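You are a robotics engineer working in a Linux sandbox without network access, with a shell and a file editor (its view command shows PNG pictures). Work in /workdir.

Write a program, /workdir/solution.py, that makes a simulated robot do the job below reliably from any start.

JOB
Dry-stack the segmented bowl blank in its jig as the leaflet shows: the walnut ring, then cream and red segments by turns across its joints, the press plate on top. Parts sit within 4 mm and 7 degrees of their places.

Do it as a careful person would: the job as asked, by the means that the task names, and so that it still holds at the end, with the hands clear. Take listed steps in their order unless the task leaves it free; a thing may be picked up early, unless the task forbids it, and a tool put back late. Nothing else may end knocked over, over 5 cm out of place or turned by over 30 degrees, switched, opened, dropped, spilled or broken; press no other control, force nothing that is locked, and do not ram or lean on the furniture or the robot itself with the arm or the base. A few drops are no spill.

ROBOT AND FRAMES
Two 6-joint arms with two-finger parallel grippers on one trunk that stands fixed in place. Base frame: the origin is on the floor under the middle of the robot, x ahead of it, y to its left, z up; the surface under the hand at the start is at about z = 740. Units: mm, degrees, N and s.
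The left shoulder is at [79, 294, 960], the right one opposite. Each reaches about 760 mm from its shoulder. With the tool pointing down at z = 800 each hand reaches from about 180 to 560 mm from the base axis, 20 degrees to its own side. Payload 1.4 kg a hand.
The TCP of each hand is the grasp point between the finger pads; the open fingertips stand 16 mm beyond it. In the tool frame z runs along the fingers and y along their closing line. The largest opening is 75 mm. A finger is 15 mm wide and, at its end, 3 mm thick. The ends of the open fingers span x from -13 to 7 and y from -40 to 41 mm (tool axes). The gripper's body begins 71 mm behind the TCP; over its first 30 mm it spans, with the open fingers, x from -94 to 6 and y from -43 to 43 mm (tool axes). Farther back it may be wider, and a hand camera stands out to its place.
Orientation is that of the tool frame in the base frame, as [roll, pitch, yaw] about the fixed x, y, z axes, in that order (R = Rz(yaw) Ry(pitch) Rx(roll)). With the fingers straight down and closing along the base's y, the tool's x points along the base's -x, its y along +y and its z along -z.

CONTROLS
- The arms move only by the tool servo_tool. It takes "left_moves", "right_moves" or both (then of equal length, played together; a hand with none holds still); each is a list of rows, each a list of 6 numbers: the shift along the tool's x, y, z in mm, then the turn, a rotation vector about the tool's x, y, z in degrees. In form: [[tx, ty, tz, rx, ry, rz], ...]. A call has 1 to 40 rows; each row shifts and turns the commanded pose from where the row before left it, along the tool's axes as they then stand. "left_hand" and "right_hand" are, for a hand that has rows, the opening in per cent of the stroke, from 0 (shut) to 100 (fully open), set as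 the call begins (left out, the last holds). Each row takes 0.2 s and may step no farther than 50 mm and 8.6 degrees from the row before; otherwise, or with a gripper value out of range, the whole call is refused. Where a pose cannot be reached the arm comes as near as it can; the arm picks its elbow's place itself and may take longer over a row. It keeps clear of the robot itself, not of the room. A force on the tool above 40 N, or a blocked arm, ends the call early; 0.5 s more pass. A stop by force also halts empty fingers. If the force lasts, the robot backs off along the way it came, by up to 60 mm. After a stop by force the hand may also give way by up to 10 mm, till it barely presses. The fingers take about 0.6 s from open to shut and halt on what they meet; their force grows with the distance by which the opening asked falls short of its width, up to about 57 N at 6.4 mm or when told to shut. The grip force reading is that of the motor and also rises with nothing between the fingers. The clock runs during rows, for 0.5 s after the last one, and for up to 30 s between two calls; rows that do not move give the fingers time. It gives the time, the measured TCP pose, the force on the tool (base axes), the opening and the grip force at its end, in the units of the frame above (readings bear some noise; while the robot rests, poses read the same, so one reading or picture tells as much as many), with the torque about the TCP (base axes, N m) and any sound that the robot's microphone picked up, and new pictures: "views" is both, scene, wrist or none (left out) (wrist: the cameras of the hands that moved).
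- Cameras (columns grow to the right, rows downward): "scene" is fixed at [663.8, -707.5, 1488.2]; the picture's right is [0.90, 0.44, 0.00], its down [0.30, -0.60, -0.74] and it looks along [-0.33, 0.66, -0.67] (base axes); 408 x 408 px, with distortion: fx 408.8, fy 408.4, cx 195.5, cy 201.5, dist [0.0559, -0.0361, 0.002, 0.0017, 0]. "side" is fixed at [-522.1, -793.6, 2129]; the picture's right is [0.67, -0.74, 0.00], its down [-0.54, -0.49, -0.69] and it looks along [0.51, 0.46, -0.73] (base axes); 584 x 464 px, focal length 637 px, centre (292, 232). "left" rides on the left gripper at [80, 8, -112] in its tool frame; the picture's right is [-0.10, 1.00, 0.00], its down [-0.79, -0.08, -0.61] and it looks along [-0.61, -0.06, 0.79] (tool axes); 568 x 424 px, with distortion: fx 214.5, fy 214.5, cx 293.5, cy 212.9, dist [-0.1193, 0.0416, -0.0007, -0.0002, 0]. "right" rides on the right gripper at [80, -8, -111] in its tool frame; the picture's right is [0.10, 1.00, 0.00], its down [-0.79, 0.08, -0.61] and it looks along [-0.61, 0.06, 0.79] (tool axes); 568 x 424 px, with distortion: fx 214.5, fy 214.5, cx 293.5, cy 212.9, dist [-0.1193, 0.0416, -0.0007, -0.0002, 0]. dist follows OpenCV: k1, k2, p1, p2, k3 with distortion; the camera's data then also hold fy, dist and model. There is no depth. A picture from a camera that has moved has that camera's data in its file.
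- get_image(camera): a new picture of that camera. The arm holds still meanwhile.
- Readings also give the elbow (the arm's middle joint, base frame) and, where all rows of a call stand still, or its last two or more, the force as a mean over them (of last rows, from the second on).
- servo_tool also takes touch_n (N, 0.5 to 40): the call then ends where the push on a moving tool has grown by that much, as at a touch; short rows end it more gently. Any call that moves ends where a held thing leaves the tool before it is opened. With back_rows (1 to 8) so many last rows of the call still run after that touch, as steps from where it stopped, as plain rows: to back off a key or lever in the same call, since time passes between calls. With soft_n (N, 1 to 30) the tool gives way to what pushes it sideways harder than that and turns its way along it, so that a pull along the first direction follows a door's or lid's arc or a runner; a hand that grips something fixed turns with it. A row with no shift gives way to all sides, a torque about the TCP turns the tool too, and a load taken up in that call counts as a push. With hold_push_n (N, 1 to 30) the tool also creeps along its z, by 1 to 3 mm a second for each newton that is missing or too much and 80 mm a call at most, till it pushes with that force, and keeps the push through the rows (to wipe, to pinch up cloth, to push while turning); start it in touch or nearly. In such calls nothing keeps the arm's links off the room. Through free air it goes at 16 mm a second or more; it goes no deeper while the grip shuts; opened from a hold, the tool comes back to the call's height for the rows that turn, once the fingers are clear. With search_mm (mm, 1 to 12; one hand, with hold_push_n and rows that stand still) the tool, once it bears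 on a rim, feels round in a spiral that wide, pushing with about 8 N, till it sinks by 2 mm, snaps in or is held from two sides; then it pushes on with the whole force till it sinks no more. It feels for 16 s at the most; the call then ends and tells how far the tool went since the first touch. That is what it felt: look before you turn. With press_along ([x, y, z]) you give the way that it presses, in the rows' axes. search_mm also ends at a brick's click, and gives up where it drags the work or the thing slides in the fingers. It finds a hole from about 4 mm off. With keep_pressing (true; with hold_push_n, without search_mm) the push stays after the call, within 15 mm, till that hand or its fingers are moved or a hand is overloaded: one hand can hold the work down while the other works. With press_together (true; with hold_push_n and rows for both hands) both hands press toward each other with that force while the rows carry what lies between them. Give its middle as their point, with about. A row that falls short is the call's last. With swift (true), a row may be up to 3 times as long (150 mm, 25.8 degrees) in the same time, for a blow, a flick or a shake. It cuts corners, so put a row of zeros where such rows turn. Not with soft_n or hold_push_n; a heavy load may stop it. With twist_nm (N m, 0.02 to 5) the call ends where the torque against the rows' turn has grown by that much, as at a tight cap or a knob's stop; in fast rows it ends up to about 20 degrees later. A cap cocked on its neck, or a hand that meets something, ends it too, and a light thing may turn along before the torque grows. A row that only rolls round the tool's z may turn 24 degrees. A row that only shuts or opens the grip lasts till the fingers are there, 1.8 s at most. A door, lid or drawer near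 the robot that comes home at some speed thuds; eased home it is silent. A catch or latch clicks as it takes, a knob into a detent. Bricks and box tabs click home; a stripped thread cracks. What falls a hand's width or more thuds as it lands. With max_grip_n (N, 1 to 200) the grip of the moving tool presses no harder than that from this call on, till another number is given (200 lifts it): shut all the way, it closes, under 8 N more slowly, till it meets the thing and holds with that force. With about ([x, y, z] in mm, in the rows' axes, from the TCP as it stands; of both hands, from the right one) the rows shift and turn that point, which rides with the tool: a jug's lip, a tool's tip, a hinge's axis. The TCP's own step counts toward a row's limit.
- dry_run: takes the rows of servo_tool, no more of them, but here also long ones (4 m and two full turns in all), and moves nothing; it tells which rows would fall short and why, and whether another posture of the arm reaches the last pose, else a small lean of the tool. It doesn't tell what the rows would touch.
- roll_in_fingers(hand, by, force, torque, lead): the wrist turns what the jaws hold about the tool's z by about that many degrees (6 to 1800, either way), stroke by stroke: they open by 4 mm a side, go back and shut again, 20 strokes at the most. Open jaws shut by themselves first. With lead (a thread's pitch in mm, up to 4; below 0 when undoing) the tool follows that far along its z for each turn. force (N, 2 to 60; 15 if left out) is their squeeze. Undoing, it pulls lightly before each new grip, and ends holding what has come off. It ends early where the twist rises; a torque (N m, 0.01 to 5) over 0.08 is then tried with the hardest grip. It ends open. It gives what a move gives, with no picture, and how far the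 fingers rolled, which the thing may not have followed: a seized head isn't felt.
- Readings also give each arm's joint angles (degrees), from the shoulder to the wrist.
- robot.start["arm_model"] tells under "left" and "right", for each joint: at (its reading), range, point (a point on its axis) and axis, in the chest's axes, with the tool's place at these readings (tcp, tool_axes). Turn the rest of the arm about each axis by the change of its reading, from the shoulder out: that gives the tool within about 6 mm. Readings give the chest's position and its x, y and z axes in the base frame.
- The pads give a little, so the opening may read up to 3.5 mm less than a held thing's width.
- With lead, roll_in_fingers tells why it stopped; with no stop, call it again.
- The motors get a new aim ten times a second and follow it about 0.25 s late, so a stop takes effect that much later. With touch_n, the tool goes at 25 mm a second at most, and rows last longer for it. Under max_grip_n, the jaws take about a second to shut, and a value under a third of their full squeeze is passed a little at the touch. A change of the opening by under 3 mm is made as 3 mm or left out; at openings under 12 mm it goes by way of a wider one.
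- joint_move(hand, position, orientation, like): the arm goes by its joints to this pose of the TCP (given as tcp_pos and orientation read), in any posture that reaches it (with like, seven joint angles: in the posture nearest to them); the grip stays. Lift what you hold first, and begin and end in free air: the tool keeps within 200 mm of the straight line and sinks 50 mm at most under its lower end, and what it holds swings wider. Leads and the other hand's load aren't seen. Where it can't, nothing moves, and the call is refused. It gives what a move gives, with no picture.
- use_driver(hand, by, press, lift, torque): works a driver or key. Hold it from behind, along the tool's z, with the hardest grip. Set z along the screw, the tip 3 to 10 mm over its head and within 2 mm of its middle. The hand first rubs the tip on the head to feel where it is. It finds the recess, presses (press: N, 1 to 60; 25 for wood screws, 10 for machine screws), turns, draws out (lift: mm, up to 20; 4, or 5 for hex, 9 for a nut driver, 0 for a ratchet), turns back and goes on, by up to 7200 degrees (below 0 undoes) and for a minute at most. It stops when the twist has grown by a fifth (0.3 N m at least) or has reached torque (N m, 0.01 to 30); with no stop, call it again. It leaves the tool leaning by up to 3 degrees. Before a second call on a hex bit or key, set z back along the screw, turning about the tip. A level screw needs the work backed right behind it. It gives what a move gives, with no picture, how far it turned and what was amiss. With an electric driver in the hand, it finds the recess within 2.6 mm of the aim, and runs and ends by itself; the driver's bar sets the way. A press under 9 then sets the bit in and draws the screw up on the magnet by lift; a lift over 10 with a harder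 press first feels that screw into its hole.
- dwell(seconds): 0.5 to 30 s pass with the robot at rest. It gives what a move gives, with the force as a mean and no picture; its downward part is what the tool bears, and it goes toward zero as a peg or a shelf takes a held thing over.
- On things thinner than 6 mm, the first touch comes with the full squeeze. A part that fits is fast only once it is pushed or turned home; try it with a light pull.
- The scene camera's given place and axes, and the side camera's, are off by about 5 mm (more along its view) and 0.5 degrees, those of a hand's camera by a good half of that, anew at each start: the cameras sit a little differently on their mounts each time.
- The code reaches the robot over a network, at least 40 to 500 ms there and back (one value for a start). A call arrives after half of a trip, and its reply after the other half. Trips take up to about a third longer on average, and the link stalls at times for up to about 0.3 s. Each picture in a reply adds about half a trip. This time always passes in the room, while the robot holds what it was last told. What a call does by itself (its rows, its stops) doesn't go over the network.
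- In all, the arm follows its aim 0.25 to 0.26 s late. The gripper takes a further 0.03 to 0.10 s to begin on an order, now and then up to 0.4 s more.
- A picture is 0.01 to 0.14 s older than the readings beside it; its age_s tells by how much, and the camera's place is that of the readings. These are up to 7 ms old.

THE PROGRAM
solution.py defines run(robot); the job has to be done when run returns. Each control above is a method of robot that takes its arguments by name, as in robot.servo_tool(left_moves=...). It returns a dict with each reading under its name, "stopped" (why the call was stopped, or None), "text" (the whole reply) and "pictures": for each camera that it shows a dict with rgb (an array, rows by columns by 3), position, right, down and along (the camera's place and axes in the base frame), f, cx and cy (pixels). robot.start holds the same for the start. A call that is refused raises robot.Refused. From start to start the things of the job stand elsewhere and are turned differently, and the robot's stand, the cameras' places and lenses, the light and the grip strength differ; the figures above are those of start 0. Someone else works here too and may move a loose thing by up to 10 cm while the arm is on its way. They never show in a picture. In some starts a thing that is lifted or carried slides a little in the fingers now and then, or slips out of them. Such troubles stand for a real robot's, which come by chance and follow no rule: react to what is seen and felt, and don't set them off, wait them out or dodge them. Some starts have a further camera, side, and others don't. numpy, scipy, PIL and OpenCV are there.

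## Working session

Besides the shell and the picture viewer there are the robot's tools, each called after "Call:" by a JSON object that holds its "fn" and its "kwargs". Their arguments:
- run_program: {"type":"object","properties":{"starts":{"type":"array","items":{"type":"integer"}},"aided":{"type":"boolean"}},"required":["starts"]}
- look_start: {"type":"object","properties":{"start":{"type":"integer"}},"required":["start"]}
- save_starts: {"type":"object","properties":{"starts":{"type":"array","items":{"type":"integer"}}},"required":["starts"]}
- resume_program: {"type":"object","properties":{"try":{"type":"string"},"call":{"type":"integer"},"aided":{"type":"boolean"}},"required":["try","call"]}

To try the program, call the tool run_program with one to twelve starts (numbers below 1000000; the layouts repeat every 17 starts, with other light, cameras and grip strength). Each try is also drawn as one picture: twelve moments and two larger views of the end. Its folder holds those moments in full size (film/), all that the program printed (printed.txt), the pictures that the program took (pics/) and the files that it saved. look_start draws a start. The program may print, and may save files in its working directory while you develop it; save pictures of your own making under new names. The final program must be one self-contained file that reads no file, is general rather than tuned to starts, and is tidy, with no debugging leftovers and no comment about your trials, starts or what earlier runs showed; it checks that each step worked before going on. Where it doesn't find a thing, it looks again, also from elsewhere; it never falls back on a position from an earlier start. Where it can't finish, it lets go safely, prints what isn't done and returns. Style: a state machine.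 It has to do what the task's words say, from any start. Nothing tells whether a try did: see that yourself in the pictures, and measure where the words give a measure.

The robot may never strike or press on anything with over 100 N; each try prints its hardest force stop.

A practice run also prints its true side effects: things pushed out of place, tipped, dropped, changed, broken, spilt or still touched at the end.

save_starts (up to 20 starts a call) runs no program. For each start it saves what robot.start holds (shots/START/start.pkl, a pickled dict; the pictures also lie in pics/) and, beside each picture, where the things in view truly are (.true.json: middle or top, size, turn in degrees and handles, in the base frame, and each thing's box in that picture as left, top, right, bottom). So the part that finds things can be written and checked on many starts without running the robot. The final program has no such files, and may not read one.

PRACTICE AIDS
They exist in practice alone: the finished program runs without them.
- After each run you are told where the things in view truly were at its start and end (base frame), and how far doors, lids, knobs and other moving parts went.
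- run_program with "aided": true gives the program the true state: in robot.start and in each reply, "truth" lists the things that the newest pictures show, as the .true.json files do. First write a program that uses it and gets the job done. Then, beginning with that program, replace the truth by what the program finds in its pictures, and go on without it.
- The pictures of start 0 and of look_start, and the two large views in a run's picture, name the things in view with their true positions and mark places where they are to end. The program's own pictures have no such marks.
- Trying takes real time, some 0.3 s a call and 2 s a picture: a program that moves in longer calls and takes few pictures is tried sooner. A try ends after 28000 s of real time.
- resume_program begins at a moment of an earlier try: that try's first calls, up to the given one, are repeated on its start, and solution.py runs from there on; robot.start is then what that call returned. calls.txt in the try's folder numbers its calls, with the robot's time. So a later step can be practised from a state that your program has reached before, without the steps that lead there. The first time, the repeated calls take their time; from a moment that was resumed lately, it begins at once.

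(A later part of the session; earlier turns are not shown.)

```bash
cd /workdir && cat src/25_finding.py src/30_calibration.py
```

```text
# ---------------------------------------------------------- finding things

class Thing:
    def __init__(self, kind, pose, merit=0.0, shape=None):
        self.kind, self.pose, self.merit = kind, pose, merit
        self.shape = shape or SHAPES[kind]

    @property
    def position(self):
        return self.pose[:3, 3]

    @property
    def tilt(self):
        return angle_between(self.pose[:3, 2], Z)

    @property
    def corners(self):
        return carry(self.pose, self.shape.corners)

    def distance(self, points):
        return self.shape.distance(carry(inverse(self.pose), points))

    def gap(self, point):
        """The level distance from its middle to a point."""
        return np.hypot(*(self.position - point)[:2])


def silhouette(view, solids):
    mask = np.zeros(view.unobstructed.shape, np.uint8)
    for corners in solids:
        if ((corners - view.eye) @ view.pose[:3, 2]).min() > 10:
            cv2.fillConvexPoly(mask, cv2.convexHull((16 * view.project(corners)).astype(np.int32)), 1, shift=4)
    return mask


def resting_turns():
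    """The ways in which a segment may lie: flat, propped on something, or upright."""
    rests = [np.eye(4), turn(90 * X), turn(-90 * X), turn(90 * X) @ turn(112.5 * Z)]
    rests += [turn(tilt * direction(axis)) for tilt in (17, 30) for axis in range(0, 360, 45)]
    return np.array([turn(yaw * Z) @ rest for rest in rests for yaw in range(0, 360, 10)])


RESTING_TURNS = resting_turns()
LIES_FLAT = RESTING_TURNS[:, 2, 2] > 0.999
COMPASS = np.array([direction(angle)[:2] for angle in range(0, 360, 15)])
SEGMENT_FACES = np.array([[3, 2, 1, 0], [4, 5, 6, 7], [0, 1, 5, 4], [1, 2, 6, 5], [2, 3, 7, 6], [3, 0, 4, 7]])
DOUBTFUL, CONVINCING, FAIR, SURE = 0.53, 0.6, 0.68, 0.8


def distinct(poses, count, apart=22):
    """The first few poses that differ from all before them."""
    chosen = []
    for pose in poses:
        if len(chosen) < count and all(np.linalg.norm(step_between(other, pose)) > apart for other in chosen):
            chosen.append(pose)
    return chosen


def patches(mask):
    """The separate patches of a mask that are large enough to be of a segment."""
    count, labels, stats, _ = cv2.connectedComponentsWithStats(
        cv2.morphologyEx(mask.astype(np.uint8), cv2.MORPH_OPEN, disc(3)), connectivity=4)
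    return [(labels == label).astype(np.uint8) for label in range(1, count)
            if 100 < stats[label, cv2.CC_STAT_AREA] < 20000]


def matching_poses(view, patch, corners, height):
    """The resting poses in which the outline of these corners best matches that of the patch."""
    rays = view.rays[patch > cv2.erode(patch, disc(1))]
    sight = unit(unit(rays).mean(0))
    centre = view.eye + sight * (height - view.eye[2]) / sight[2]
    across = unit(np.cross(sight, view.pose[:3, 1]))
    screen = np.array([across, np.cross(sight, across)])

    def extents(lines):
        flat = lines @ screen.T * (np.linalg.norm(centre - view.eye) / (lines @ sight))[..., None]
        return (flat @ COMPASS.T).max(-2)

    miss = extents(rays) - extents(centre + corners - view.eye)
    offsets = 2 * miss @ COMPASS / len(COMPASS)
    miss -= offsets @ COMPASS.T
    cost = np.hypot(miss.std(1), 0.35 * miss.mean(1)) - 0.5 * LIES_FLAT
    lines = centre + offsets @ screen - view.eye
    places = view.eye + lines * (height - view.eye[2]) / lines[:, 2:]
    return distinct([shift(places[best]) @ RESTING_TURNS[best] for best in np.argsort(cost)[:60]
                     if cost[best] < min(3.2, cost.min() + 1.2)], 5)


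def face_normals(faces):
    return unit(np.cross(faces[..., 2, :] - faces[..., 0, :], faces[..., 3, :] - faces[..., 1, :]))


def resting_corners(kind):
    return np.einsum('bij,cj->bci', RESTING_TURNS[:, :3, :3], SHAPES[kind].corners)


def poses_by_outline(view, kind, patch, height):
    return matching_poses(view, patch, resting_corners(kind), height)


def poses_by_top(view, kind, patch, height):
    """Takes each plain region of the patch for a segment's upper face."""
    faces = resting_corners(kind)[:, SEGMENT_FACES]
    tops = faces[np.arange(len(faces)), face_normals(faces)[..., 2].argmax(1)]
    plain = view.smooth('edges', 0.8) @ [1, 0, 1] < 0.4
    return [pose for region in patches(patch & plain)
            for pose in matching_poses(view, cv2.dilate(region, disc(2)), tops, height)]


def poses_by_sweep(view, kind, patch, height):
    """The poses of a flat segment, anywhere on the patch, whose top best matches the picture's edges."""
    rays = view.rays[cv2.erode(patch, disc(3)) > 0]
    places = view.eye + rays * (height + THICKNESS / 2 - view.eye[2]) / rays[:, 2:]
    centres = np.unique((places / 3).round(), axis=0) * [3, 3, 0] + height * Z
    if not 0 < len(centres) < 700:
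        return []
    shape, turns = SHAPES[kind], RESTING_TURNS[LIES_FLAT]
    upper = shape.points[:, 2] > THICKNESS / 2 - 0.1
    points, tangents = (np.einsum('bij,pj->bpi', turns[:, :3, :3], v[upper]) for v in (shape.points, shape.tangents))
    middle = centres.mean(0) + points
    x, y = np.moveaxis(unit(view.project(middle + tangents) - view.project(middle)), -1, 0)
    tensor = sample(view.smooth('edges', 1.6), view.project(centres[:, None, None] + points))
    score = np.einsum('cbpk,bpk->cb', tensor, np.dstack([y * y - 0.25, -x * y, x * x - 0.25]))
    ranking = zip(*np.unravel_index(np.argsort(-score, axis=None)[:80], score.shape))
    return distinct([shift(centres[c]) @ turns[b] for c, b in ranking], 4)


def top_up(pose):
    """A segment is the same either way up."""
    return pose if pose[2, 2] >= 0 else pose @ turn(180 * Y)


def judge(view, kind, fit, others):
    """The part as fitted, with a merit for how well its edges and its colour explain the picture."""
    if kind == 'plate':
        return judge_plate(view, fit)
    segment = Thing(kind, top_up(fit.pose))
    faces = segment.corners[SEGMENT_FACES]
    top, body = (silhouette(view, [part]) for part in (faces[face_normals(faces)[:, 2].argmax()], segment.corners))
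    in_front = [thing.corners for thing in others if thing.kind == kind or thing.position[2] > segment.position[2] + 6]
    open_to_view = view.unobstructed & (silhouette(view, in_front) == 0)
    inside = (3 * cv2.erode(top, disc(1)) + cv2.erode(body, disc(1))) * open_to_view
    around = (cv2.dilate(body, disc(4)) > cv2.dilate(body, disc(1))) & open_to_view
    if inside.sum() > 40 and around.any():
        tint = view.tints[kind]
        colour = ramp(np.average(tint, weights=inside), 0.2, 0.92) - 0.3 * tint[around].mean()
        sunk = view.table - segment.corners[:, 2].min()
        segment.merit = fit.support * colour - 0.07 * ramp(segment.tilt, 4, 10) - 0.3 * ramp(sunk, 6, 14)
    return segment


def lie_doubt(pose, level, height):
    """How far a segment may be off this pose; one that seems to lie flat is taken to."""
    tilt = 0.7 if pose[2, 2] > 0.997 else 5.0
    return spread(level, level, height, tilt, tilt, 6)


def try_pose(view, kind, pose, known):
    sight = (pose[:3, 3] - view.eye) / (pose[2, 3] - view.eye[2])
    doubt = lie_doubt(pose, 2, 1)
    doubt[:3, :3] += 6 ** 2 * np.outer(sight, sight)
    return judge(view, kind, locate(view, SHAPES[kind], pose, doubt, known), known)


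def guess_segments(view, kind, known, heights, near=None):
    """Every fair reading of the patches of one colour as segments, but for the known things."""
    mask = (view.tints[kind] > 0.5) & view.workplace
    mask &= cv2.dilate(silhouette(view, [thing.corners for thing in known if thing.kind == kind]), disc(2)) == 0
    if near is not None:
        mask &= silhouette(view, [near + box((-45, -45, -15), (45, 45, 15))]) > 0
    guesses = []
    for patch in patches(mask):
        patch = cv2.dilate(patch, disc(3)) & mask
        for method, height in itertools.product((poses_by_outline, poses_by_top, poses_by_sweep), heights):
            if cv2.erode(patch, disc(3)).sum() > 20:
                tried = [try_pose(view, kind, pose, known) for pose in method(view, kind, patch, height)]
                guesses += [guess for guess in tried if guess.merit > CONVINCING]
                explained = silhouette(view, [guess.corners for guess in tried if guess.merit > SURE])
                patch = patch & (cv2.dilate(explained, disc(2)) == 0)
    return [guess for guess in guesses if near is None or guess.gap(near) < 30]


def cross_check(views, guess, known):
    """The guess refined by all the views that show its place well; its merit is their mean."""
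    pose, doubt, merits = guess.pose, lie_doubt(guess.pose, 4, 4), []
    for view in sorted(views, key=lambda view: np.linalg.norm(view.eye - guess.position)):
        if len(merits) < 4 and view.shows_all(guess.corners):
            fit = locate(view, guess.shape, pose, doubt, known)
            merits.append(judge(view, guess.kind, fit, known).merit)
            if merits[-1] > CONVINCING:
                pose, doubt = fit.pose, fit.covariance + lie_doubt(pose, 4, 4) / 9
    return Thing(guess.kind, pose, np.maximum([guess.merit, *merits], 0.35).mean())


def find_segments(views, kind, known, heights):
    """The segments of one kind that the views agree on, the surest first."""
    guesses = [guess for view in views for guess in guess_segments(view, kind, known, heights)]
    guesses.sort(key=lambda guess: -guess.merit)
    poses, found = distinct([guess.pose for guess in guesses], 60, 16), []
    guesses = [guess for guess in guesses if any(guess.pose is pose for pose in poses)]
    for segment in sorted((cross_check(views, guess, known) for guess in guesses), key=lambda found: -found.merit):
        if segment.merit > CONVINCING and all(other.distance(segment.position) > 7.5 for other in [*known, *found]):
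            found.append(segment)
    return found


def confirm(views, kind, pose, doubt, others, handicap=0.0):
    """The part drawn onto the nearest edges of these views; its merit is their mean."""
    fits = [refine(view, SHAPES[kind], pose, pose, doubt, others) for view in views]
    merits = np.array([judge(view, kind, fit, others).merit for view, fit in zip(views, fits)])
    step = np.average([step_between(pose, fit.pose) for fit in fits], 0, merits ** 4 + 1e-6)
    return Thing(kind, top_up(moved(pose, step)), merits.mean() - handicap)


def best_of(guesses):
    return max(guesses, key=lambda guess: guess.merit)


def in_axes_of(pose, covariance):
    """A covariance given in the pose's axes, in those of the base."""
    axes = np.kron(np.eye(2), pose[:3, :3])
    return axes @ covariance @ axes.T


SLIDES = np.array([[x, 0, z, 0, swing, 0] for x in range(-12, 13) for z in range(-6, 11) for swing in range(-6, 7, 3)])


def find_in_fingers(view, kind, hold, others):
    """The fit of a held part: as it was gripped or, if that explains the picture poorly, slid and swung."""
    shape, gripped = SHAPES[kind], view.tool @ hold
    doubt = in_axes_of(view.tool, spread(1.2, 0.7, 1.2, 0.6, 1.2, 0.6))
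    firm = locate(view, shape, gripped, doubt, others)
    if firm.support > 0.92 or firm.count < FEWEST_PIECES:
        return firm, False

    def oddness(pose):
        return np.linalg.norm(step_between(gripped, pose) / [6, 6, 6, 12, 12, 12])

    seeds, steps = [], SLIDES @ np.kron(np.eye(2), view.tool[:3, :3].T)
    for swing in (0, -15, 15):
        pose = moved(gripped, np.r_[0, 0, 0, swing * view.tool[:3, 1]])
        outline = Outline(view, shape, pose, others)
        if outline.count >= FEWEST_PIECES:
            score = outline.match(view, steps, 0.8) - 0.03 * np.linalg.norm(SLIDES[:, :3], axis=1) / 6
            seeds += distinct((moved(pose, steps[best]) for best in np.argsort(-score)[:60]), 5, 5)
    fits = [refine(view, shape, seed, seed, 4 * doubt, others) for seed in seeds]
    slid = max(fits, key=lambda fit: fit.support * min(fit.count / firm.count, 1) - 0.05 * oddness(fit.pose))
    has_slid = slid.support * min(slid.count / firm.count, 1) > firm.support + 0.07 + 0.04 * oddness(slid.pose)
    return (slid, True) if has_slid else (firm, False)


KERNEL = CELL * np.dstack(np.meshgrid(*[np.arange(-36, 37)] * 2, indexing='ij'))
KERNEL_RADIUS = np.linalg.norm(KERNEL, axis=-1)


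def ring_mean(layer, seen, inner, outer, weights=1.0):
    """For each cell, the layer's mean on a ring about it; what isn't seen counts for a little against."""
    ring = (KERNEL_RADIUS >= inner) & (KERNEL_RADIUS <= outer)
    total, share = (cv2.filter2D(image.astype(np.float32), -1, (kernel / ring.sum()).astype(np.float32),
                                 borderType=cv2.BORDER_CONSTANT)
                    for image, kernel in ((layer * seen, ring * weights), (seen, ring)))
    return total / (share + 0.25)


def peaks(score, count=3):
    for _ in range(count):
        place = GRID[np.unravel_index(score.argmax(), score.shape)]
        yield place
        score = np.where(np.linalg.norm(GRID - place, axis=-1) < 40, score.min(), score)


def find_jig(view, last=None, load=()):
    """The fit of the jig, anywhere or round its last pose and turned nearly as it was; `load` rides on it."""
    floor, yaw = view.table + JIG_HEIGHT, 0.0 if last is None else heading(last[:3, 0])
    fence, seen = view.overhead(view.tints['fence'], floor + FENCE_HEIGHT)
    white, _ = view.overhead(view.tints['white'], floor)
    score = ring_mean(fence, seen, 57, 72) + ring_mean(white, seen, 72, 84) - ring_mean(white, seen, 92, 106)
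    if load:
        score -= 10 * (np.linalg.norm(GRID - last[:2, 3], axis=-1) > 125)
    fits = []
    for place, extra in itertools.product(peaks(score), (0, -15, 15)):
        pose = shift([*place, floor]) @ turn((yaw + extra) * Z)
        others = [Thing(thing.kind, pose @ thing.pose) for thing in load]
        doubt = spread(6, 6, 2, 0.6, 0.6, 6) if load else spread(8, 8, 8, 3, 3, 6)
        fits.append(locate(view, SHAPES['jig'], pose, doubt, others))
    best = max(fits, key=lambda fit: fit.support * min(fit.count, 90))
    if best.support < 0.75 or best.count < 45:
        return None
    best.pose = best.pose @ turn(-45 * round(step_between(turn(yaw * Z), best.pose)[5] / 45) * Z)
    return best


def judge_plate(view, fit):
    top = view.project(carry(fit.pose, np.array([42 * direction(a) + PLATE_HEIGHT * Z for a in range(0, 360, 10)])))
    shown = view.shows(top)
    wood = np.maximum(view.tints['plate'], view.tints['table'])
    colour = sample(wood, top)[shown].mean() if fit.count > 30 and shown.any() else 0.0
    return Thing('plate', fit.pose, fit.support * ramp(colour, 0.0, 0.5))


def find_plates(views):
    """The plate, found by its round edge, as a list of one or none."""
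    guesses = []
    for view in views:
        height = view.table + TRAY_HEIGHT
        light, seen = view.overhead(cv2.GaussianBlur(view.image.mean(-1), (0, 0), 1), height + PLATE_HEIGHT)
        slope = np.dstack(np.gradient(light))
        slope /= np.linalg.norm(slope, axis=-1, keepdims=True) + 0.04
        score = -sum(ring_mean(slope[..., k], seen, 56, 64, unit(KERNEL)[..., k]) for k in (0, 1))
        for place in peaks(score):
            fit = locate(view, SHAPES['plate'], shift([*place, height]), spread(5, 5, 5, 2, 2, 0.1))
            guesses.append((judge_plate(view, fit), fit.count))
    plate = max(guesses, key=lambda guess: guess[0].merit * min(guess[1], 80))[0]
    return [plate] if plate.merit > CONVINCING else []


class Ground:
    """A map of the trays, and of how much level room there is at each place on them or on the table."""

    def __init__(self, views, table):
        self.table = table
        grey, bare = (self.vote(views, tint, height) for tint, height in (('tray', TRAY_HEIGHT), ('table', 0)))
        for operation, radius in ((cv2.MORPH_OPEN, 1), (cv2.MORPH_CLOSE, 12), (cv2.MORPH_OPEN, 14)):
            grey = cv2.morphologyEx(grey, operation, disc(radius))
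        trays = np.zeros_like(grey)
        for contour in cv2.findContours(grey, cv2.RETR_EXTERNAL, cv2.CHAIN_APPROX_SIMPLE)[0]:
            cv2.fillConvexPoly(trays, cv2.boxPoints(cv2.minAreaRect(contour)).round().astype(np.int32), 1)
        self.tray = cv2.dilate(trays, disc(2))
        levels = (cv2.medianBlur(bare, 5) * (1 - self.tray), cv2.erode(trays, disc(1)))
        self.room = CELL * np.max([cv2.distanceTransform(level, cv2.DIST_L2, 5) for level in levels], axis=0)

    def vote(self, views, tint, height):
        votes = 0.0
        for view in views:
            layer, seen = view.overhead(view.tints[tint], self.table + height)
            votes += seen * (layer - 0.5) / (np.sum((GRID - view.eye[:2]) ** 2, -1) + 200 ** 2) ** 2
        return (votes > 0).astype(np.uint8)

    def distance(self, points):
        cells = ((points[..., :2] - WORKPLACE[0]) / CELL).round().astype(int).clip(0, np.array(self.tray.shape) - 1)
        return points[..., 2] - self.table - TRAY_HEIGHT * self.tray[cells[..., 0], cells[..., 1]]


# ------------------------------------------------------------- calibration

NOMINAL_TABLE = 740.0
JOINT_PLAY = np.array([0.14, 0.06, 0.06, 0.08, 0.08, 0.08])


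class Calibration:
    """How an arm and its camera truly lie.

    The values are the joints' offsets (6), the error of the TCP at a middle
    pose (3), the tilt of the arm's base (2) and the error of the camera's mount (6).
    """

    TYPICAL = np.r_[0, 0.75, 0.15, np.zeros(7), -0.65, np.zeros(6)]
    DEVIATIONS = np.array([0.5, 0.4, 0.6, 2.5, 2.5, 2.5, 2, 2, 2, 0.3, 0.3, 2.5, 2.5, 2.5, 0.25, 0.25, 0.15])

    def __init__(self, side, given_mount):
        self.side, self.given_mount = side, given_mount
        self.middle = hand_pose([400, 300 * side, 820], 0)
        self.middle_joints = backward(side, self.middle)
        self.mount_prior = np.zeros(6), np.diag(1 / self.DEVIATIONS[11:])
        self.adopt(self.TYPICAL)

    def adopt(self, values):
        self.values = values.copy()
        self.mount = moved(self.given_mount, values[11:])
        self.base = turn([*values[9:11], 0])
        self.base[:3, 3] = self.middle[:3, 3] + values[6:9] - self.tool(self.middle_joints)[:3, 3]

    def correction(self, q):
        """The joints' offsets, and the sag of the wrist under the gripper's weight."""
        sag = np.zeros_like(q)
        sag[..., 3] = 0.5 * np.sin(np.radians(q[..., 1:4].sum(-1)))
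        sag[..., 4] = 0.38 * np.cos(np.radians(q[..., 4]))
        return self.values[:6] + sag

    def tool(self, q):
        return self.base @ forward(self.side, q + self.correction(q))

    def joints(self, poses):
        """The joint readings at which the tool truly has these poses."""
        true = backward(self.side, inverse(self.base) @ poses)
        return true - self.correction(true - self.correction(true))

    def prior_residuals(self):
        mean, root = self.mount_prior
        return np.r_[((self.values - self.TYPICAL) / self.DEVIATIONS)[:11], root @ (self.values[11:] - mean)]

    def jacobian(self, q, ahead=np.eye(4)):
        """How a frame that rides on the tool moves for a degree of each joint."""
        here = self.tool(q) @ ahead
        return np.array([step_between(here, self.tool(q + 0.01 * e) @ ahead) / 0.01 for e in np.eye(6)]).T


class Sighting:
    """The jig's pose before one arm's camera."""

    def __init__(self, calibration, q, view, fit):
        self.calibration, self.q = calibration, q
        self.jig = inverse(view.pose) @ fit.pose
        play = calibration.jacobian(q, calibration.mount @ self.jig) * JOINT_PLAY
        doubt = np.linalg.inv(fit.information + 1e-4 * np.eye(6)) + play @ play.T + spread(.2, .2, .4, .1, .1, .1)
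        self.root = np.linalg.inv(np.linalg.cholesky(doubt))

    @property
    def pose(self):
        return self.calibration.tool(self.q) @ self.calibration.mount @ self.jig


def tempered(residuals, limit):
    return residuals / np.sqrt(1 + np.sum(residuals ** 2, -1, keepdims=True) / limit ** 2)


def calibrate(calibrations, sightings):
    """Makes the jig lie level and, unless it was moved, in one place. Returns the table's height."""
    size = len(Calibration.DEVIATIONS)
    first_place = 2 * size + 1

    def residuals(unknowns, slack):
        for k, calibration in enumerate(calibrations):
            calibration.adopt(unknowns[k * size:(k + 1) * size])
        table, places = unknowns[2 * size], unknowns[first_place:].reshape(-1, 3)
        misses = [s.root @ step_between(shift([x, y, table + JIG_HEIGHT]) @ turn(yaw * Z), s.pose)
                  for s, (x, y, yaw) in zip(sightings, places)]
        return np.concatenate([*(c.prior_residuals() for c in calibrations), [(table - NOMINAL_TABLE) / 2],
                               tempered(np.array(misses), 6 + 10 * slack).ravel(),
                               tempered(np.diff(places, axis=0) / slack, 5).ravel()])

    poses = [s.pose for s in sightings]
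    yaws = np.unwrap([heading(pose[:3, 0]) for pose in poses], period=360)
    unknowns = np.concatenate([*(c.values for c in calibrations), [NOMINAL_TABLE],
                               *([*pose[:2, 3], yaw] for pose, yaw in zip(poses, yaws))])
    for slack in (4.0, 1.0, 0.3):
        unknowns = least_squares(residuals, unknowns, args=(slack,), max_nfev=6, x_scale='jac').x
    residuals(unknowns, slack)
    return unknowns[2 * size]
```

```bash
cd /workdir && cat src/40_arm.py
```

```text
# -------------------------------------------------------------------- arms

class Mishap(Exception):
    """A step did not go as planned."""


SAFE_HEIGHT = JIG_HEIGHT + PIN_HEIGHT + 11
LOWEST_JOINTS = np.array([-145.0, -85, 15, -87, 4, -117])
HIGHEST_JOINTS = np.array([170.0, 115, 172, 87, 176, 117])
BODY_MARGIN = 14.0
HAND_CORNERS = hand_corners(45)
NOTHING = np.zeros((0, 3))


class Arm:
    """One arm, steered joint by joint against its friction. Its poses are calibrated ones."""

    SAG = np.array([0, 0.16, 0.2, 0, 0, 0])
    FRICTION = np.array([0.38, 0.35, 0.75, 0.7, 0.75, 0.64])
    BREAKAWAY = np.array([0.6, 0.8, 0.8, 0.7, 0.95, 0.8])
    SHOULDER_DRAG = np.array([0, 0.0024, 0, 0, 0, 0])  # added to both for each mm of reach
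    NUDGE_GAIN = np.array([0.3, 0.43, 0.4, 0.39, 0.4, 0.34])
    NUDGE_SCATTER = np.array([0.16, 0.2, 0.25, 0.1, 0.07, 0.07])

    def __init__(self, robot, name):
        self.robot, self.name = robot, name
        self.side = 1 if name == 'left' else -1
        self.table = NOMINAL_TABLE
        self.take(robot.start)
        self.aim = self.q
        self.stickiness = np.zeros((6, 2))
        picture = robot.start['pictures'][name]
        self.lens = Lens(picture)
        camera = shift(picture['position'])
        camera[:3, :3] = Rotation.from_matrix(np.array([picture[k] for k in ('right', 'down', 'along')]).T).as_matrix()
        self.calibration = Calibration(self.side, inverse(forward(self.side, self.q)) @ camera)

    def take(self, reply):
        pose = shift(reply[self.name + '_tcp_pos'])
        pose[:3, :3] = Rotation.from_euler('xyz', reply[self.name + '_orientation'], degrees=True).as_matrix()
        self.q = backward(self.side, pose)
        self.opening, self.squeeze = reply[self.name + '_gripper_width'], reply[self.name + '_finger_force']

    @property
    def pose(self):
        return self.calibration.tool(self.q)

    @property
    def drag(self):
        return self.SHOULDER_DRAG * np.hypot(*(self.pose[:3, 3] - arm_base(self.side))[:2])

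    def look(self):
        picture = self.robot.get_image(camera=self.name)['pictures'][self.name]
        return View(picture['rgb'], self.lens, self.pose, self.calibration.mount, self.opening, self.table)

    def anchor(self):
        """Sets the commanded pose to where the arm is, so that it is known again."""
        self.aim = self.q
        pose = forward(self.side, self.q)
        try:
            self.take(self.robot.joint_move(
                hand=self.name, position=pose[:3, 3].tolist(), like=np.insert(self.q, 2, 0).tolist(),
                orientation=Rotation.from_matrix(pose[:3, :3]).as_euler('xyz', degrees=True).tolist()))
        except self.robot.Refused:
            pass

    def send(self, rows, **options):
        reply = self.robot.servo_tool(**{self.name + '_moves': rows}, **options)
        self.take(reply)
        if reply['stopped'] or 'out of reach' in reply['text']:
            self.anchor()
            raise Mishap(f"the {self.name} arm was stopped: {reply['stopped'] or 'out of reach'}")

    def play(self, path):
        """Commands these joint angles one after the other."""
        rows = []
        for goal in np.clip(path - self.SAG, LOWEST_JOINTS, HIGHEST_JOINTS):
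            step = step_between(forward(self.side, self.aim), forward(self.side, goal))
            count = int(max(np.linalg.norm(step[:3]) / 42, np.linalg.norm(step[3:]) / 8)) + 1
            for q in np.linspace(self.aim, goal, count + 1)[1:]:
                row = inverse(forward(self.side, self.aim)) @ forward(self.side, q)
                rows.append(step_between(np.eye(4), row).tolist())
                self.aim = q
        for first in range(0, len(rows), 40):
            self.send(rows[first:first + 40])
        if np.abs(self.q - self.aim).max() > 6:
            self.anchor()
            raise Mishap(f'the {self.name} arm did not get where it was sent')

    def follow(self, poses):
        """Goes through the poses, each joint's aim leading it by as much as friction holds it back."""
        path = np.vstack([self.q, self.calibration.joints(np.array(poses))])
        lead = (self.FRICTION + self.drag) * np.clip(np.diff(path, axis=0) * len(poses) / 0.3, -1, 1)
        ahead = path[1:] + lead
        self.play(np.vstack([ahead, ahead[-1], ahead[-1], path[-1]]))

    def glide(self, goal, pace=12.0):
        """Goes straight to the goal, by `pace` mm a row."""
        step = step_between(self.pose, goal)
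        count = int(max(np.linalg.norm(step[:3]) / pace, np.linalg.norm(step[3:]) / 4)) + 1
        self.follow([moved(self.pose, step * k / count) for k in range(1, count + 1)])

    def settle(self, goal, level=0.7, height=1.2):
        """Nudges the joints till the hand is within these tolerances; returns the step that is left."""
        weights = 1 / np.array([level, level, height, 1.0, 1.0, 1.5])
        for _ in range(7):
            miss = step_between(self.pose, goal)
            if np.hypot(*miss[:2]) < level and abs(miss[2]) < height and np.linalg.norm(miss[3:]) < 2:
                break
            self.nudge(self.best_nudge(self.calibration.jacobian(self.q) * weights[:, None], miss * weights))
        return step_between(self.pose, goal)

    def best_nudge(self, jacobian, miss):
        """The joint change that is expected to leave the least miss; each joint that moves adds scatter."""
        choices = []
        for used in list(itertools.product((0, 1), repeat=6))[1:]:
            columns = jacobian * used
            change = np.linalg.solve(columns.T @ columns + 0.5 * np.eye(6), columns.T @ miss)
            change /= max(1, np.abs(change).max() / 1.2)
            scatter = np.sum(columns ** 2 * (self.NUDGE_SCATTER ** 2 + (0.15 * change) ** 2))
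            choices.append((np.sum((columns @ change - miss) ** 2) + scatter, change))
        return min(choices, key=lambda choice: choice[0])[1]

    def nudge(self, change):
        """A short pull beyond friction moves a joint by less than a steady one can."""
        start, sign = self.q, np.sign(change)
        way = (np.arange(6), (change > 0).astype(int))
        pull = sign * (self.BREAKAWAY + self.drag + self.stickiness[way]) + change / self.NUDGE_GAIN
        self.play(np.array([start + pull, start + change]))
        gained = self.q - start
        lacking = np.where(np.abs(gained) < 0.06, 0.15 * sign ** 2, 0.3 * sign * (change - gained) / self.NUDGE_GAIN)
        self.stickiness[way] = np.clip(self.stickiness[way] + lacking.clip(-0.2, 0.2), -0.4, 0.6)

    def lifted(self, pose, load=NOTHING):
        """The pose raised till hand and load clear everything on the table, clear of the robot and in reach."""
        lowest = carry(pose, np.vstack([HAND_CORNERS, load]))[:, 2].min()
        pose = shift(max(self.table + SAFE_HEIGHT - lowest, 0) * Z) @ pose
        for _ in range(20):
            q = self.calibration.joints(pose)
            if self.body_room(q, self.opening) < 6:
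                pose = shift(3 * X) @ pose
            elif q[2] < 28:
                pose = shift(-3 * direction(-self.side * q[0])) @ pose
            else:
                break
        return pose

    def travel(self, goal, load=NOTHING):
        """Goes to the goal, or to above it, at a safe height."""
        if self.lifted(self.pose, load)[2, 3] > self.pose[2, 3] + 6:
            self.glide(self.lifted(self.pose, load))
        start, goal = self.pose, self.lifted(goal, load)
        end = self.calibration.joints(goal)
        ends = np.array([start[:3, 3], goal[:3, 3]]) - arm_base(self.side)
        nearest = min(240, *np.hypot(ends[:, 0], ends[:, 1]))
        count = int(max(np.linalg.norm(ends[1] - ends[0]) / 22, np.abs(end - self.q).max() / 5.5)) + 2
        poses = []
        for share in np.sin(np.linspace(0, np.pi / 2, count + 1)[1:]) ** 2:
            pose = self.calibration.tool(self.q + share * (end - self.q))
            place = ends[0] + share * (ends[1] - ends[0])
            place[:2] *= max(1, nearest / np.hypot(*place[:2]))
            pose[:3, 3] = arm_base(self.side) + place
            poses.append(self.lifted(pose, load))
        self.follow(poses)

    def spread_fingers(self, width, rows=3):
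        self.send([[0.0] * 6] * rows, **{self.name + '_hand': min(100.0, 100 * width / STROKE)}, max_grip_n=40)

    def body_room(self, q, opening):
        """How much nearer to the robot the hand may come at these joint angles."""
        return body_distance(carry(forward(self.side, q), hand_corners(opening))).min(-1) - BODY_MARGIN

    def strain(self, poses, opening, least_bend, leeway=0):
        """How near these poses take the arm to its joints' ends and to the robot; infinite where too near."""
        q = self.calibration.joints(poses)
        room = np.minimum(q - LOWEST_JOINTS, HIGHEST_JOINTS - q) - 4 + leeway
        room[:, 2] = np.minimum(room[:, 2], q[:, 2] - least_bend + 2 * leeway)
        room = np.c_[room, np.full(len(q), 99.0)]
        close = (room.min(1) > 0) & (poses[:, 0, 3] < 380)
        room[close, 6] = self.body_room(q[close], opening) + leeway
        strain = ramp(room, np.array([8, 8, 25, 8, 8, 8, 15]), 0) ** 2 @ [1, 1, 2, 1, 1, 1, 4]
        return np.where(room.min(1) > 0, strain, np.inf)

    def vantage(self, point, height, roll=0.0, lean=0.0):
        """A pose at that height over the point, or as near to it as the arm reaches."""
        offset = point - arm_base(self.side)
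        yaw, reach = heading(offset), np.hypot(*offset[:2])
        level = arm_base(self.side) * [1, 1, 0] + (self.table + height) * Z
        radii = sorted(np.arange(200, 600, 10), key=lambda radius: abs(radius - reach))
        poses = np.array([hand_pose(level + radius * direction(yaw), yaw, lean, roll) for radius in radii])
        return poses[np.isfinite(self.strain(poses, STROKE, 32, leeway=-4)).argmax()]

    def park(self):
        place = arm_base(self.side) + 250 * direction(25 * self.side) + 20 * Z
        if np.linalg.norm(self.pose[:3, 3] - place) > 30:
            self.travel(hand_pose(place, 25 * self.side))
```

```bash
cd /workdir && cat src/50_planning.py
```

```text
# ---------------------------------------------------------------- planning

FINGER_ROOM = 7.0
LOWER_RADIUS, UPPER_RADIUS = 45.9, 53.5
JIG_NEAREST, JIG_FARTHEST, LONGEST_DRAW = 295.0, 525.0, 44.0


def ring_places(radius, height, angles):
    return [turn((angle - 90) * Z) @ shift([0, radius, height + THICKNESS / 2]) for angle in angles]


# The leaflet's steps, each with its places in the jig's frame.
STEPS = {'walnut': ring_places(LOWER_RADIUS, 0, np.arange(0, 360, 45)),
         'cream': ring_places(UPPER_RADIUS, THICKNESS, np.arange(22.5, 360, 90)),
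         'red': ring_places(UPPER_RADIUS, THICKNESS, np.arange(67.5, 360, 90)),
         'plate': [shift(2 * THICKNESS * Z)]}


def finger_sections(heights, spacing):
    """Points of a finger's gripping face, as x, z and the finger's thickness there."""
    points = []
    for z in heights:
        back, thick = (np.interp(-z, -FINGER[:, 0], FINGER[:, k]) for k in (1, 2))
        for share in np.linspace(0, 1, int((FINGER_FRONT - back) / spacing) + 2):
            points.append([back + share * (FINGER_FRONT - back), z, thick * (1 + share) / 2])
    return np.array(points)


FINGERTIP = finger_sections(np.arange(TIP, -10, -1), 1.0) @ [[1, 0, 0], [0, 0, 1], [0, 0, 0]]
FINGER_POINTS = np.vstack([finger_sections(np.arange(TIP, -6, -3.5), 7), finger_sections(np.arange(-10, -60, -8), 12)])
BODY_POINTS = np.vstack([CAMERA, *PALM, list(itertools.product(np.linspace(-95, 8, 9), np.linspace(-45, 45, 8), [-52]))])


def hand_points(width):
    """Points of the hand's surface, with the fingers both shut on this width and open."""
    x, z, thick = FINGER_POINTS.T
    return np.vstack([BODY_POINTS, *(np.c_[x, side * y, z] for side in (1, -1)
                                     for y in (width / 2 + 0 * x, width / 2 + FINGER_ROOM + thick))])


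def upright(part):
    return part.kind in LENGTHS and part.tilt > 55


def upright_frame(part):
    """For a segment that stands on a narrow face: its y is across the broad faces and its z is up."""
    up = unit(part.pose[2, :3] * [1, 1, 0])
    frame = np.eye(4)
    frame[:3, :3] = np.array([np.cross(Z, up), Z, up]).T
    return frame


SEGMENT_DEPTHS = {14.5: 0.0, 10.8: 0.7, 7.5: 2.5}  # with their costs


class Grips:
    """Ways to hold a part: poses of the tool in the part's frame, and how awkward each is."""

    def __init__(self, tools, costs, width):
        self.tools, self.costs, self.width = np.array(tools), np.array(costs), width

    @classmethod
    def of(cls, part, whim=0):
        """Across a segment, or on the knob or pin of something round."""
        if part.kind not in LENGTHS:
            return cls.across(part, np.eye(4), WIDTHS[part.kind], {20.0 if part.kind == 'plate' else 12.0: 0}, [0], whim)
        frame, width = (upright_frame(part), THICKNESS) if upright(part) else (np.eye(4), WIDTHS[part.kind])
        return cls.across(part, frame, width, SEGMENT_DEPTHS, [0, -4, 4, -9, 9], whim)

    @classmethod
    def endwise(cls, part, whim=0):
        """On a segment's two sharp corners, for one that leaves no room at its sides."""
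        frame = shift((WIDTHS[part.kind] / 2 - 3) * Y) @ turn(90 * Z)
        return cls.across(part, frame, LENGTHS[part.kind], SEGMENT_DEPTHS, [0], whim)

    @classmethod
    def across(cls, part, frame, width, depths, slides, whim):
        """The fingers close along the frame's y, with their tips at various depths below the top."""
        top = (part.shape.corners @ frame[:3, 2]).max()
        tools, costs = [], []
        for side, lean, depth, slide in itertools.product((0, 180), range(-30, 41, 10), depths, slides):
            tool = turn(side * Z) @ turn(-lean * Y) @ FINGERS_DOWN
            x, _, z = carry(tool, FINGERTIP).T
            touching = x[z < z.min() + min(depth, 12)]
            tools.append(frame @ shift([slide - (touching.min() + touching.max()) / 2, 0, top - depth - z.min()]) @ tool)
            costs.append((lean / 18) ** 2 + depths[depth] + (slide / 6) ** 2)
        return cls(tools, costs + min(whim, 4) * np.random.default_rng(whim).random(len(costs)), width)


class Site:
    """What is known of the table: the jig, the parts and the ground."""

    def __init__(self, arms):
        self.arms = arms
        self.jig = self.ground = None
        self.parts = []

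    def others(self, part):
        return [thing for thing in [self.jig, *self.parts] if thing is not part]

    def on_jig(self, part):
        return self.jig.gap(part.position) < JIG_RADIUS + 15 and part.corners[:, 2].max() > self.jig.position[2] + 8

    def load(self):
        """What lies on the jig, in the jig's frame."""
        return [Thing(part.kind, inverse(self.jig.pose) @ part.pose) for part in self.parts if self.on_jig(part)]

    def find_loose(self, views):
        """The parts that the views show besides the known ones, no more of a kind than there are."""
        known, table, found = self.others(None), self.ground.table, []
        heights = table + np.array([17, 37, 56] if self.parts else [17, 37])
        for kind, places in STEPS.items():
            missing = len(places) - sum(part.kind == kind for part in self.parts)
            if missing:
                found += (find_plates(views) if kind == 'plate' else find_segments(views, kind, known, heights))[:missing]
        for part in found:
            if part.tilt < 4 and not self.on_jig(part):
                part.pose = shift(-self.ground.distance(part.position) * Z - part.shape.corners[:, 2].min() * Z) @ part.pose
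        return found

    def move_jig(self, pose):
        for part in [part for part in self.parts if self.on_jig(part)]:
            part.pose = pose @ inverse(self.jig.pose) @ part.pose
        self.jig = Thing('jig', pose)

    def track_jig(self, view):
        """The fit of the jig where it stood, or else round there. Under the upper ring its fence tells no yaw."""
        level = shift([*self.jig.position[:2], view.table + JIG_HEIGHT]) @ turn(heading(self.jig.pose[:3, 0]) * Z)
        yaw_doubt = 0.05 if any(part.position[2] > THICKNESS for part in self.load()) else 1.0
        fit = locate(view, self.jig.shape, level, spread(2.5, 2.5, 1.2, 0.4, 0.4, yaw_doubt), self.others(self.jig))
        if fit.support < 0.7:
            fit = find_jig(view, level, self.load())
        if fit:
            self.move_jig(fit.pose)
        return fit

    def levelled(self, part):
        """The pose of a segment that lies flat on the jig or on the lower ring, with its true height; else None."""
        pose = inverse(self.jig.pose) @ part.pose
        for height in (0.5 * THICKNESS, 1.5 * THICKNESS):
            if part.kind in LENGTHS and self.on_jig(part) and part.tilt < 6 and abs(pose[2, 3] - height) < 4.5:
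                return self.jig.pose @ shift([*pose[:2, 3], height]) @ turn(heading(pose[:3, 0]) * Z)
        return None

    def measure(self, views, part, anyhow=True):
        """The best reading of a known part: first where it should be, then near there, then lying anyhow."""
        kind, others, level = part.kind, self.others(part), self.levelled(part)
        if kind == 'plate':
            pose, doubts, enough = part.pose, [spread(4, 4, 2.5, 1.5, 1.5, 0.1)], -1
        elif level is None:
            pose, doubts, enough = part.pose, [lie_doubt(part.pose, 4, 2)], SURE
        else:
            pose, doubts, enough = level, [spread(off, off, 0.4, 0.4, 0.4, 1.6 * off) for off in (1.3, 4)], FAIR
        guesses = [confirm(views, kind, pose, doubts[0], others)]
        if guesses[0].merit < SURE or level is None:
            guesses += [confirm(views, kind, locate(view, part.shape, pose, doubt, others).pose, doubts[0], others,
                                0.05 * (rank + (level is not None))) for view in views for rank, doubt in enumerate(doubts)]
        if anyhow and best_of(guesses).merit < enough:
            seeds = [seed for view in views for seed in guess_segments(view, kind, others, [pose[2, 3]], part.position)]
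            guesses += [confirm(views, kind, seed.pose, lie_doubt(seed.pose, 2, 2), others, 0.1) for seed in seeds]
        return best_of(guesses)

    def find_again(self, views, part):
        """Measures a part anew, and forgets it if it isn't there."""
        found = self.measure(views, part)
        if found.merit > DOUBTFUL:
            part.pose = found.pose
        else:
            self.parts.remove(part)
        return part in self.parts

    def shows(self, view, part):
        """Whether the view shows enough of a part on the jig to judge it by."""
        return (self.on_jig(part) and not self.covered(part) and view.shows(view.project(part.corners)).mean() > 0.8
                and Outline(view, part.shape, part.pose, self.others(part)).count > 11)

    def covered(self, part):
        return any(other.position[2] > part.position[2] + 6 and other.gap(part.position) < other.shape.radius + 5
                   for other in self.parts)

    def way_into_reach(self):
        """The shift that brings the jig to where the hands can work all round it; None if it is there."""
        def excess(place):
            reach = min(np.hypot(*(place - arm_base(arm.side))[:2]) for arm in self.arms)
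            return max(reach - JIG_FARTHEST, JIG_NEAREST - place[0], 0)

        def free(place):
            rim = place + (JIG_RADIUS + 3) * np.c_[COMPASS, 0 * COMPASS[:, 0]]
            return (np.ptp(self.ground.distance(rim)) < 1
                    and all(self.on_jig(part) or part.gap(place) > JIG_RADIUS + part.shape.radius for part in self.parts))

        here = self.jig.position
        ways = [length * direction(angle) for length in (20, 32, LONGEST_DRAW) for angle in range(0, 360, 15)]
        ways = [way for way in ways if excess(here + way) < excess(here) - 12 and free(here + way)]
        return min(ways, key=lambda way: excess(here + way), default=None)

    def sits(self, part, place):
        miss = step_between(place, inverse(self.jig.pose) @ part.pose)
        turned = miss[3:5] if part.kind == 'plate' else miss[3:]
        return np.hypot(*miss[:2]) < 2.8 and abs(miss[2]) < 3.5 and np.linalg.norm(turned) < 5

    def in_a_place(self, part):
        return any(self.sits(part, place) for place in STEPS[part.kind])

    def progress(self):
        """The parts that sit in their places on sound footing, and the empty places of each step."""
        seated, empty, gaps = [], {}, []
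        for kind, places in STEPS.items():
            empty[kind] = []
            for place in places:
                part = next((part for part in self.parts if part.kind == kind and self.sits(part, place)), None)
                reach = 70 if kind == 'plate' else 30
                if part and not any(gap[2] < place[2, 3] - 5 and np.hypot(*(gap - place[:3, 3])[:2]) < reach
                                    for gap in gaps):
                    seated.append(part)
                else:
                    empty[kind].append(place)
                    gaps.append(place[:3, 3])
        return seated, {kind: places for kind, places in empty.items() if places}

    def next_step(self):
        return next(iter(self.progress()[1]), None)

    def clearance(self, tools, width, obstacles):
        points = carry(tools, hand_points(width))
        room = self.ground.distance(points)
        for thing in obstacles:
            low, high = thing.corners.min(0) - 6, thing.corners.max(0) + 6
            near = np.all((points > low) & (points < high), -1)
            if near.any():
                room[near] = np.minimum(room[near], thing.distance(points[near]))
        return room.min(1)

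    def effort(self, pose, grips, obstacles, way_in=25 * Z, least_room=0.8, leeway=0):
        """For each arm and grip, how hard it is to hold the part at this pose; infinite where it can't be."""
        tools, opening = pose @ grips.tools, grips.width + 2 * FINGER_ROOM
        effort = np.array([arm.strain(tools, opening, 30, leeway)
                           + 0.3 * arm.strain(shift(way_in) @ tools, opening, 24, leeway) for arm in self.arms])
        reached = np.isfinite(effort).any(0)
        if reached.any():
            near = [thing for thing in obstacles if thing.gap(pose[:3, 3]) < 150 + thing.shape.radius]
            room = self.clearance(tools[reached], grips.width, near)
            effort[:, reached] += np.where(room > least_room, 2 * ramp(room, 4, 0) ** 2, np.inf)
        return effort

    def free_spots(self, part, count=10):
        """Level places with room for the part and the fingers, nearest to its way to the jig first."""
        need = 8 + part.shape.radius
        free = self.ground.room > need
        for thing in self.others(part):
            free &= np.linalg.norm(GRID - thing.position[:2], axis=-1) > need + 4 + min(thing.shape.radius, JIG_RADIUS)
        places = GRID[free & (GRID[..., 0] > 245)]
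        reach = np.max([np.linalg.norm(places - arm_base(arm.side)[:2], axis=1) for arm in self.arms], axis=0)
        detour = sum(np.linalg.norm(places - thing.position[:2], axis=1) for thing in (part, self.jig))
        spots = []
        for place in places[np.argsort(detour + 3 * np.maximum(reach, 440))]:
            if all(np.hypot(*(place - spot[:2])) > 40 for spot in spots):
                spots.append(np.r_[place, -self.ground.distance(np.r_[place, 0])])
                if len(spots) == count:
                    break
        return spots


def set_down_poses(part, spot):
    """Poses in which to let go of the part there; an upright one is tilted so far that it falls flat."""
    turns = [turn(tilt * X) @ inverse(upright_frame(part)) for tilt in (55, -55)] if upright(part) else [np.eye(4)]
    rise = [(3 if upright(part) else 0) - carry(pose, part.shape.corners)[:, 2].min() for pose in turns]
    return [shift(spot + up * Z) @ turn(yaw * Z) @ pose for pose, up in zip(turns, rise) for yaw in range(0, 360, 30)]


# Skews are changes of a part's pose that do no harm, with their costs. What is round may be turned in any way.
# A segment that is hard to get at is gripped askew, or set down on its inner edge to fall flat.
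SPINS = [(turn(yaw * Z), 0.0) for yaw in range(0, 180, 20)]
GRIP_SKEWS = [(turn([roll, 0, yaw]), (abs(roll) + abs(yaw)) / 8) for roll in (0, 10, -10) for yaw in (0, 12, -12)]
PLACE_SKEWS = [(shift([0, -0.06 * tilt, 0.2 * tilt]) @ turn(tilt * X), tilt / 3) for tilt in (0, 3, 6, 9)]
WAY_INTO_RING = 9 * Y + 22 * Z
AWKWARD, DETOUR = 4.0, 4.0


class Options:
    """Poses that a part might have, each with its skew, and the effort for each pose, arm and grip."""

    def __init__(self, site, choices, grips, obstacles, in_jig=False):
        self.site, self.grips, self.in_jig = site, grips, in_jig
        self.poses, self.skews, costs = zip(*choices)
        self.efforts = np.array([cost + site.effort(pose @ skew, grips, obstacles,
                                                    pose[:3, :3] @ WAY_INTO_RING if in_jig else 25 * Z)
                                 for pose, skew, cost in choices])
        self.least = (self.efforts + grips.costs).min()

    @classmethod
    def at(cls, site, part, pose, grips, obstacles, in_jig=False):
        """The part at one pose, skewed only if it is awkward otherwise."""
        skews = SPINS if part.kind not in LENGTHS else PLACE_SKEWS if in_jig else GRIP_SKEWS
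        plain = cls(site, [(pose, *skews[0])], grips, obstacles, in_jig)
        if plain.least < AWKWARD and skews is not SPINS:
            return plain
        return cls(site, [(pose, *skew) for skew in skews], grips, obstacles, in_jig)

    @classmethod
    def on_table(cls, site, part, grips, fallback):
        """The part at free spots, the first ones preferred; failing these, at the fallback pose."""
        choices = [(pose, np.eye(4), 0.1 * rank) for rank, spot in enumerate(site.free_spots(part))
                   for pose in set_down_poses(part, spot)]
        return cls(site, choices + [(fallback, np.eye(4), 30.0)], grips, site.others(part))


class Move:
    """The easiest way to take a part from where it lies to one of the poses offered."""

    def __init__(self, part, start, end):
        total = start.efforts.min(0) + end.efforts.min(0) + start.grips.costs
        arm, grip = np.unravel_index(total.argmin(), total.shape)
        self.part, self.site, self.cost = part, start.site, total.min()
        self.arm, self.grip, self.width = self.site.arms[arm], start.grips.tools[grip], start.grips.width
        self.origin, self.reach = part.pose, start.skews[start.efforts[:, arm, grip].argmin()] @ self.grip
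        self.aim_at(end, end.efforts[:, arm, grip].argmin())

    def aim_at(self, options, choice):
        self.choice, self.in_jig, self.skew = choice, options.in_jig, options.skews[choice]
        self.end = (inverse(self.site.jig.pose) if self.in_jig else np.eye(4)) @ options.poses[choice]

    def goal(self, offset=0 * Z):
        """The part's pose at its end, or off it: along its place's axes in the jig, else along the base's."""
        if self.in_jig:
            return self.site.jig.pose @ self.end @ shift(offset) @ self.skew
        return shift(offset) @ self.end


def ways_to_take(site, part, whim):
    """The usual grips or, where these are much harder, those that only serve to lay the part elsewhere."""
    usual = Options.at(site, part, part.pose, Grips.of(part, whim), site.others(part))
    if usual.least < AWKWARD or part.kind not in LENGTHS or upright(part):
        return usual
    endwise = Options.at(site, part, part.pose, Grips.endwise(part, whim), site.others(part))
    return endwise if endwise.least + DETOUR / 2 < usual.least else usual


def move_aside(site, part, start, place=None):
    """A move to a free spot, and the cost of going on from there to the place."""
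    spots = Options.on_table(site, part, start.grips, part.pose)
    onward = np.zeros(len(spots.poses))
    if place:
        onward = (spots.efforts + place.efforts.min(0) + start.grips.costs).min((1, 2))
    spots.efforts += onward[:, None, None]
    move = Move(part, start, spots)
    return move, onward[move.choice]


def possible_moves(site, whim):
    """Moves that bring the job on, the best first. `whim` varies the choice of grips after a failure."""
    seated, empty = site.progress()
    kind, places = next(iter(empty.items()))
    loose = [part for part in site.parts if part not in seated]
    strays = sorted((part for part in loose if site.on_jig(part)), key=lambda part: -part.position[2])
    wanted = strays or [part for part in loose if part.kind == kind]
    starts = {part: ways_to_take(site, part, whim) for part in wanted}
    ready = [part for part in wanted
             if part.kind == kind and len(strays) < 2 and starts[part].grips.width == WIDTHS[kind]]
    if ready:
        obstacles = [thing for thing in site.others(None) if thing not in strays]
        ends = [Options.at(site, ready[0], site.jig.pose @ place, starts[ready[0]].grips, obstacles, True)
                for place in places]
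        moves = [[Move(part, starts[part], end) for end in ends] for part in ready]
        costs = np.array([[move.cost for move in row] for row in moves])
        relayed = np.array([[starts[part].least + end.least + DETOUR for end in ends] for part in ready])
        apart = [3.0 * all(part.gap(end.poses[0][:3, 3]) > 45 for part in seated) for end in ends]
        pairs = zip(*linear_sum_assignment(np.minimum(costs, relayed).clip(0, 99)))
        for i, j in sorted(pairs, key=lambda pair: min(costs[pair], relayed[pair]) + apart[pair[1]]):
            if relayed[i, j] < costs[i, j]:
                relay, onward = move_aside(site, ready[i], starts[ready[i]], ends[j])
                if onward < costs[i, j] - DETOUR / 2:
                    yield relay
            yield moves[i][j]
    for part in wanted:
        if part in strays or part not in ready:
            yield move_aside(site, part, starts[part])[0]
```

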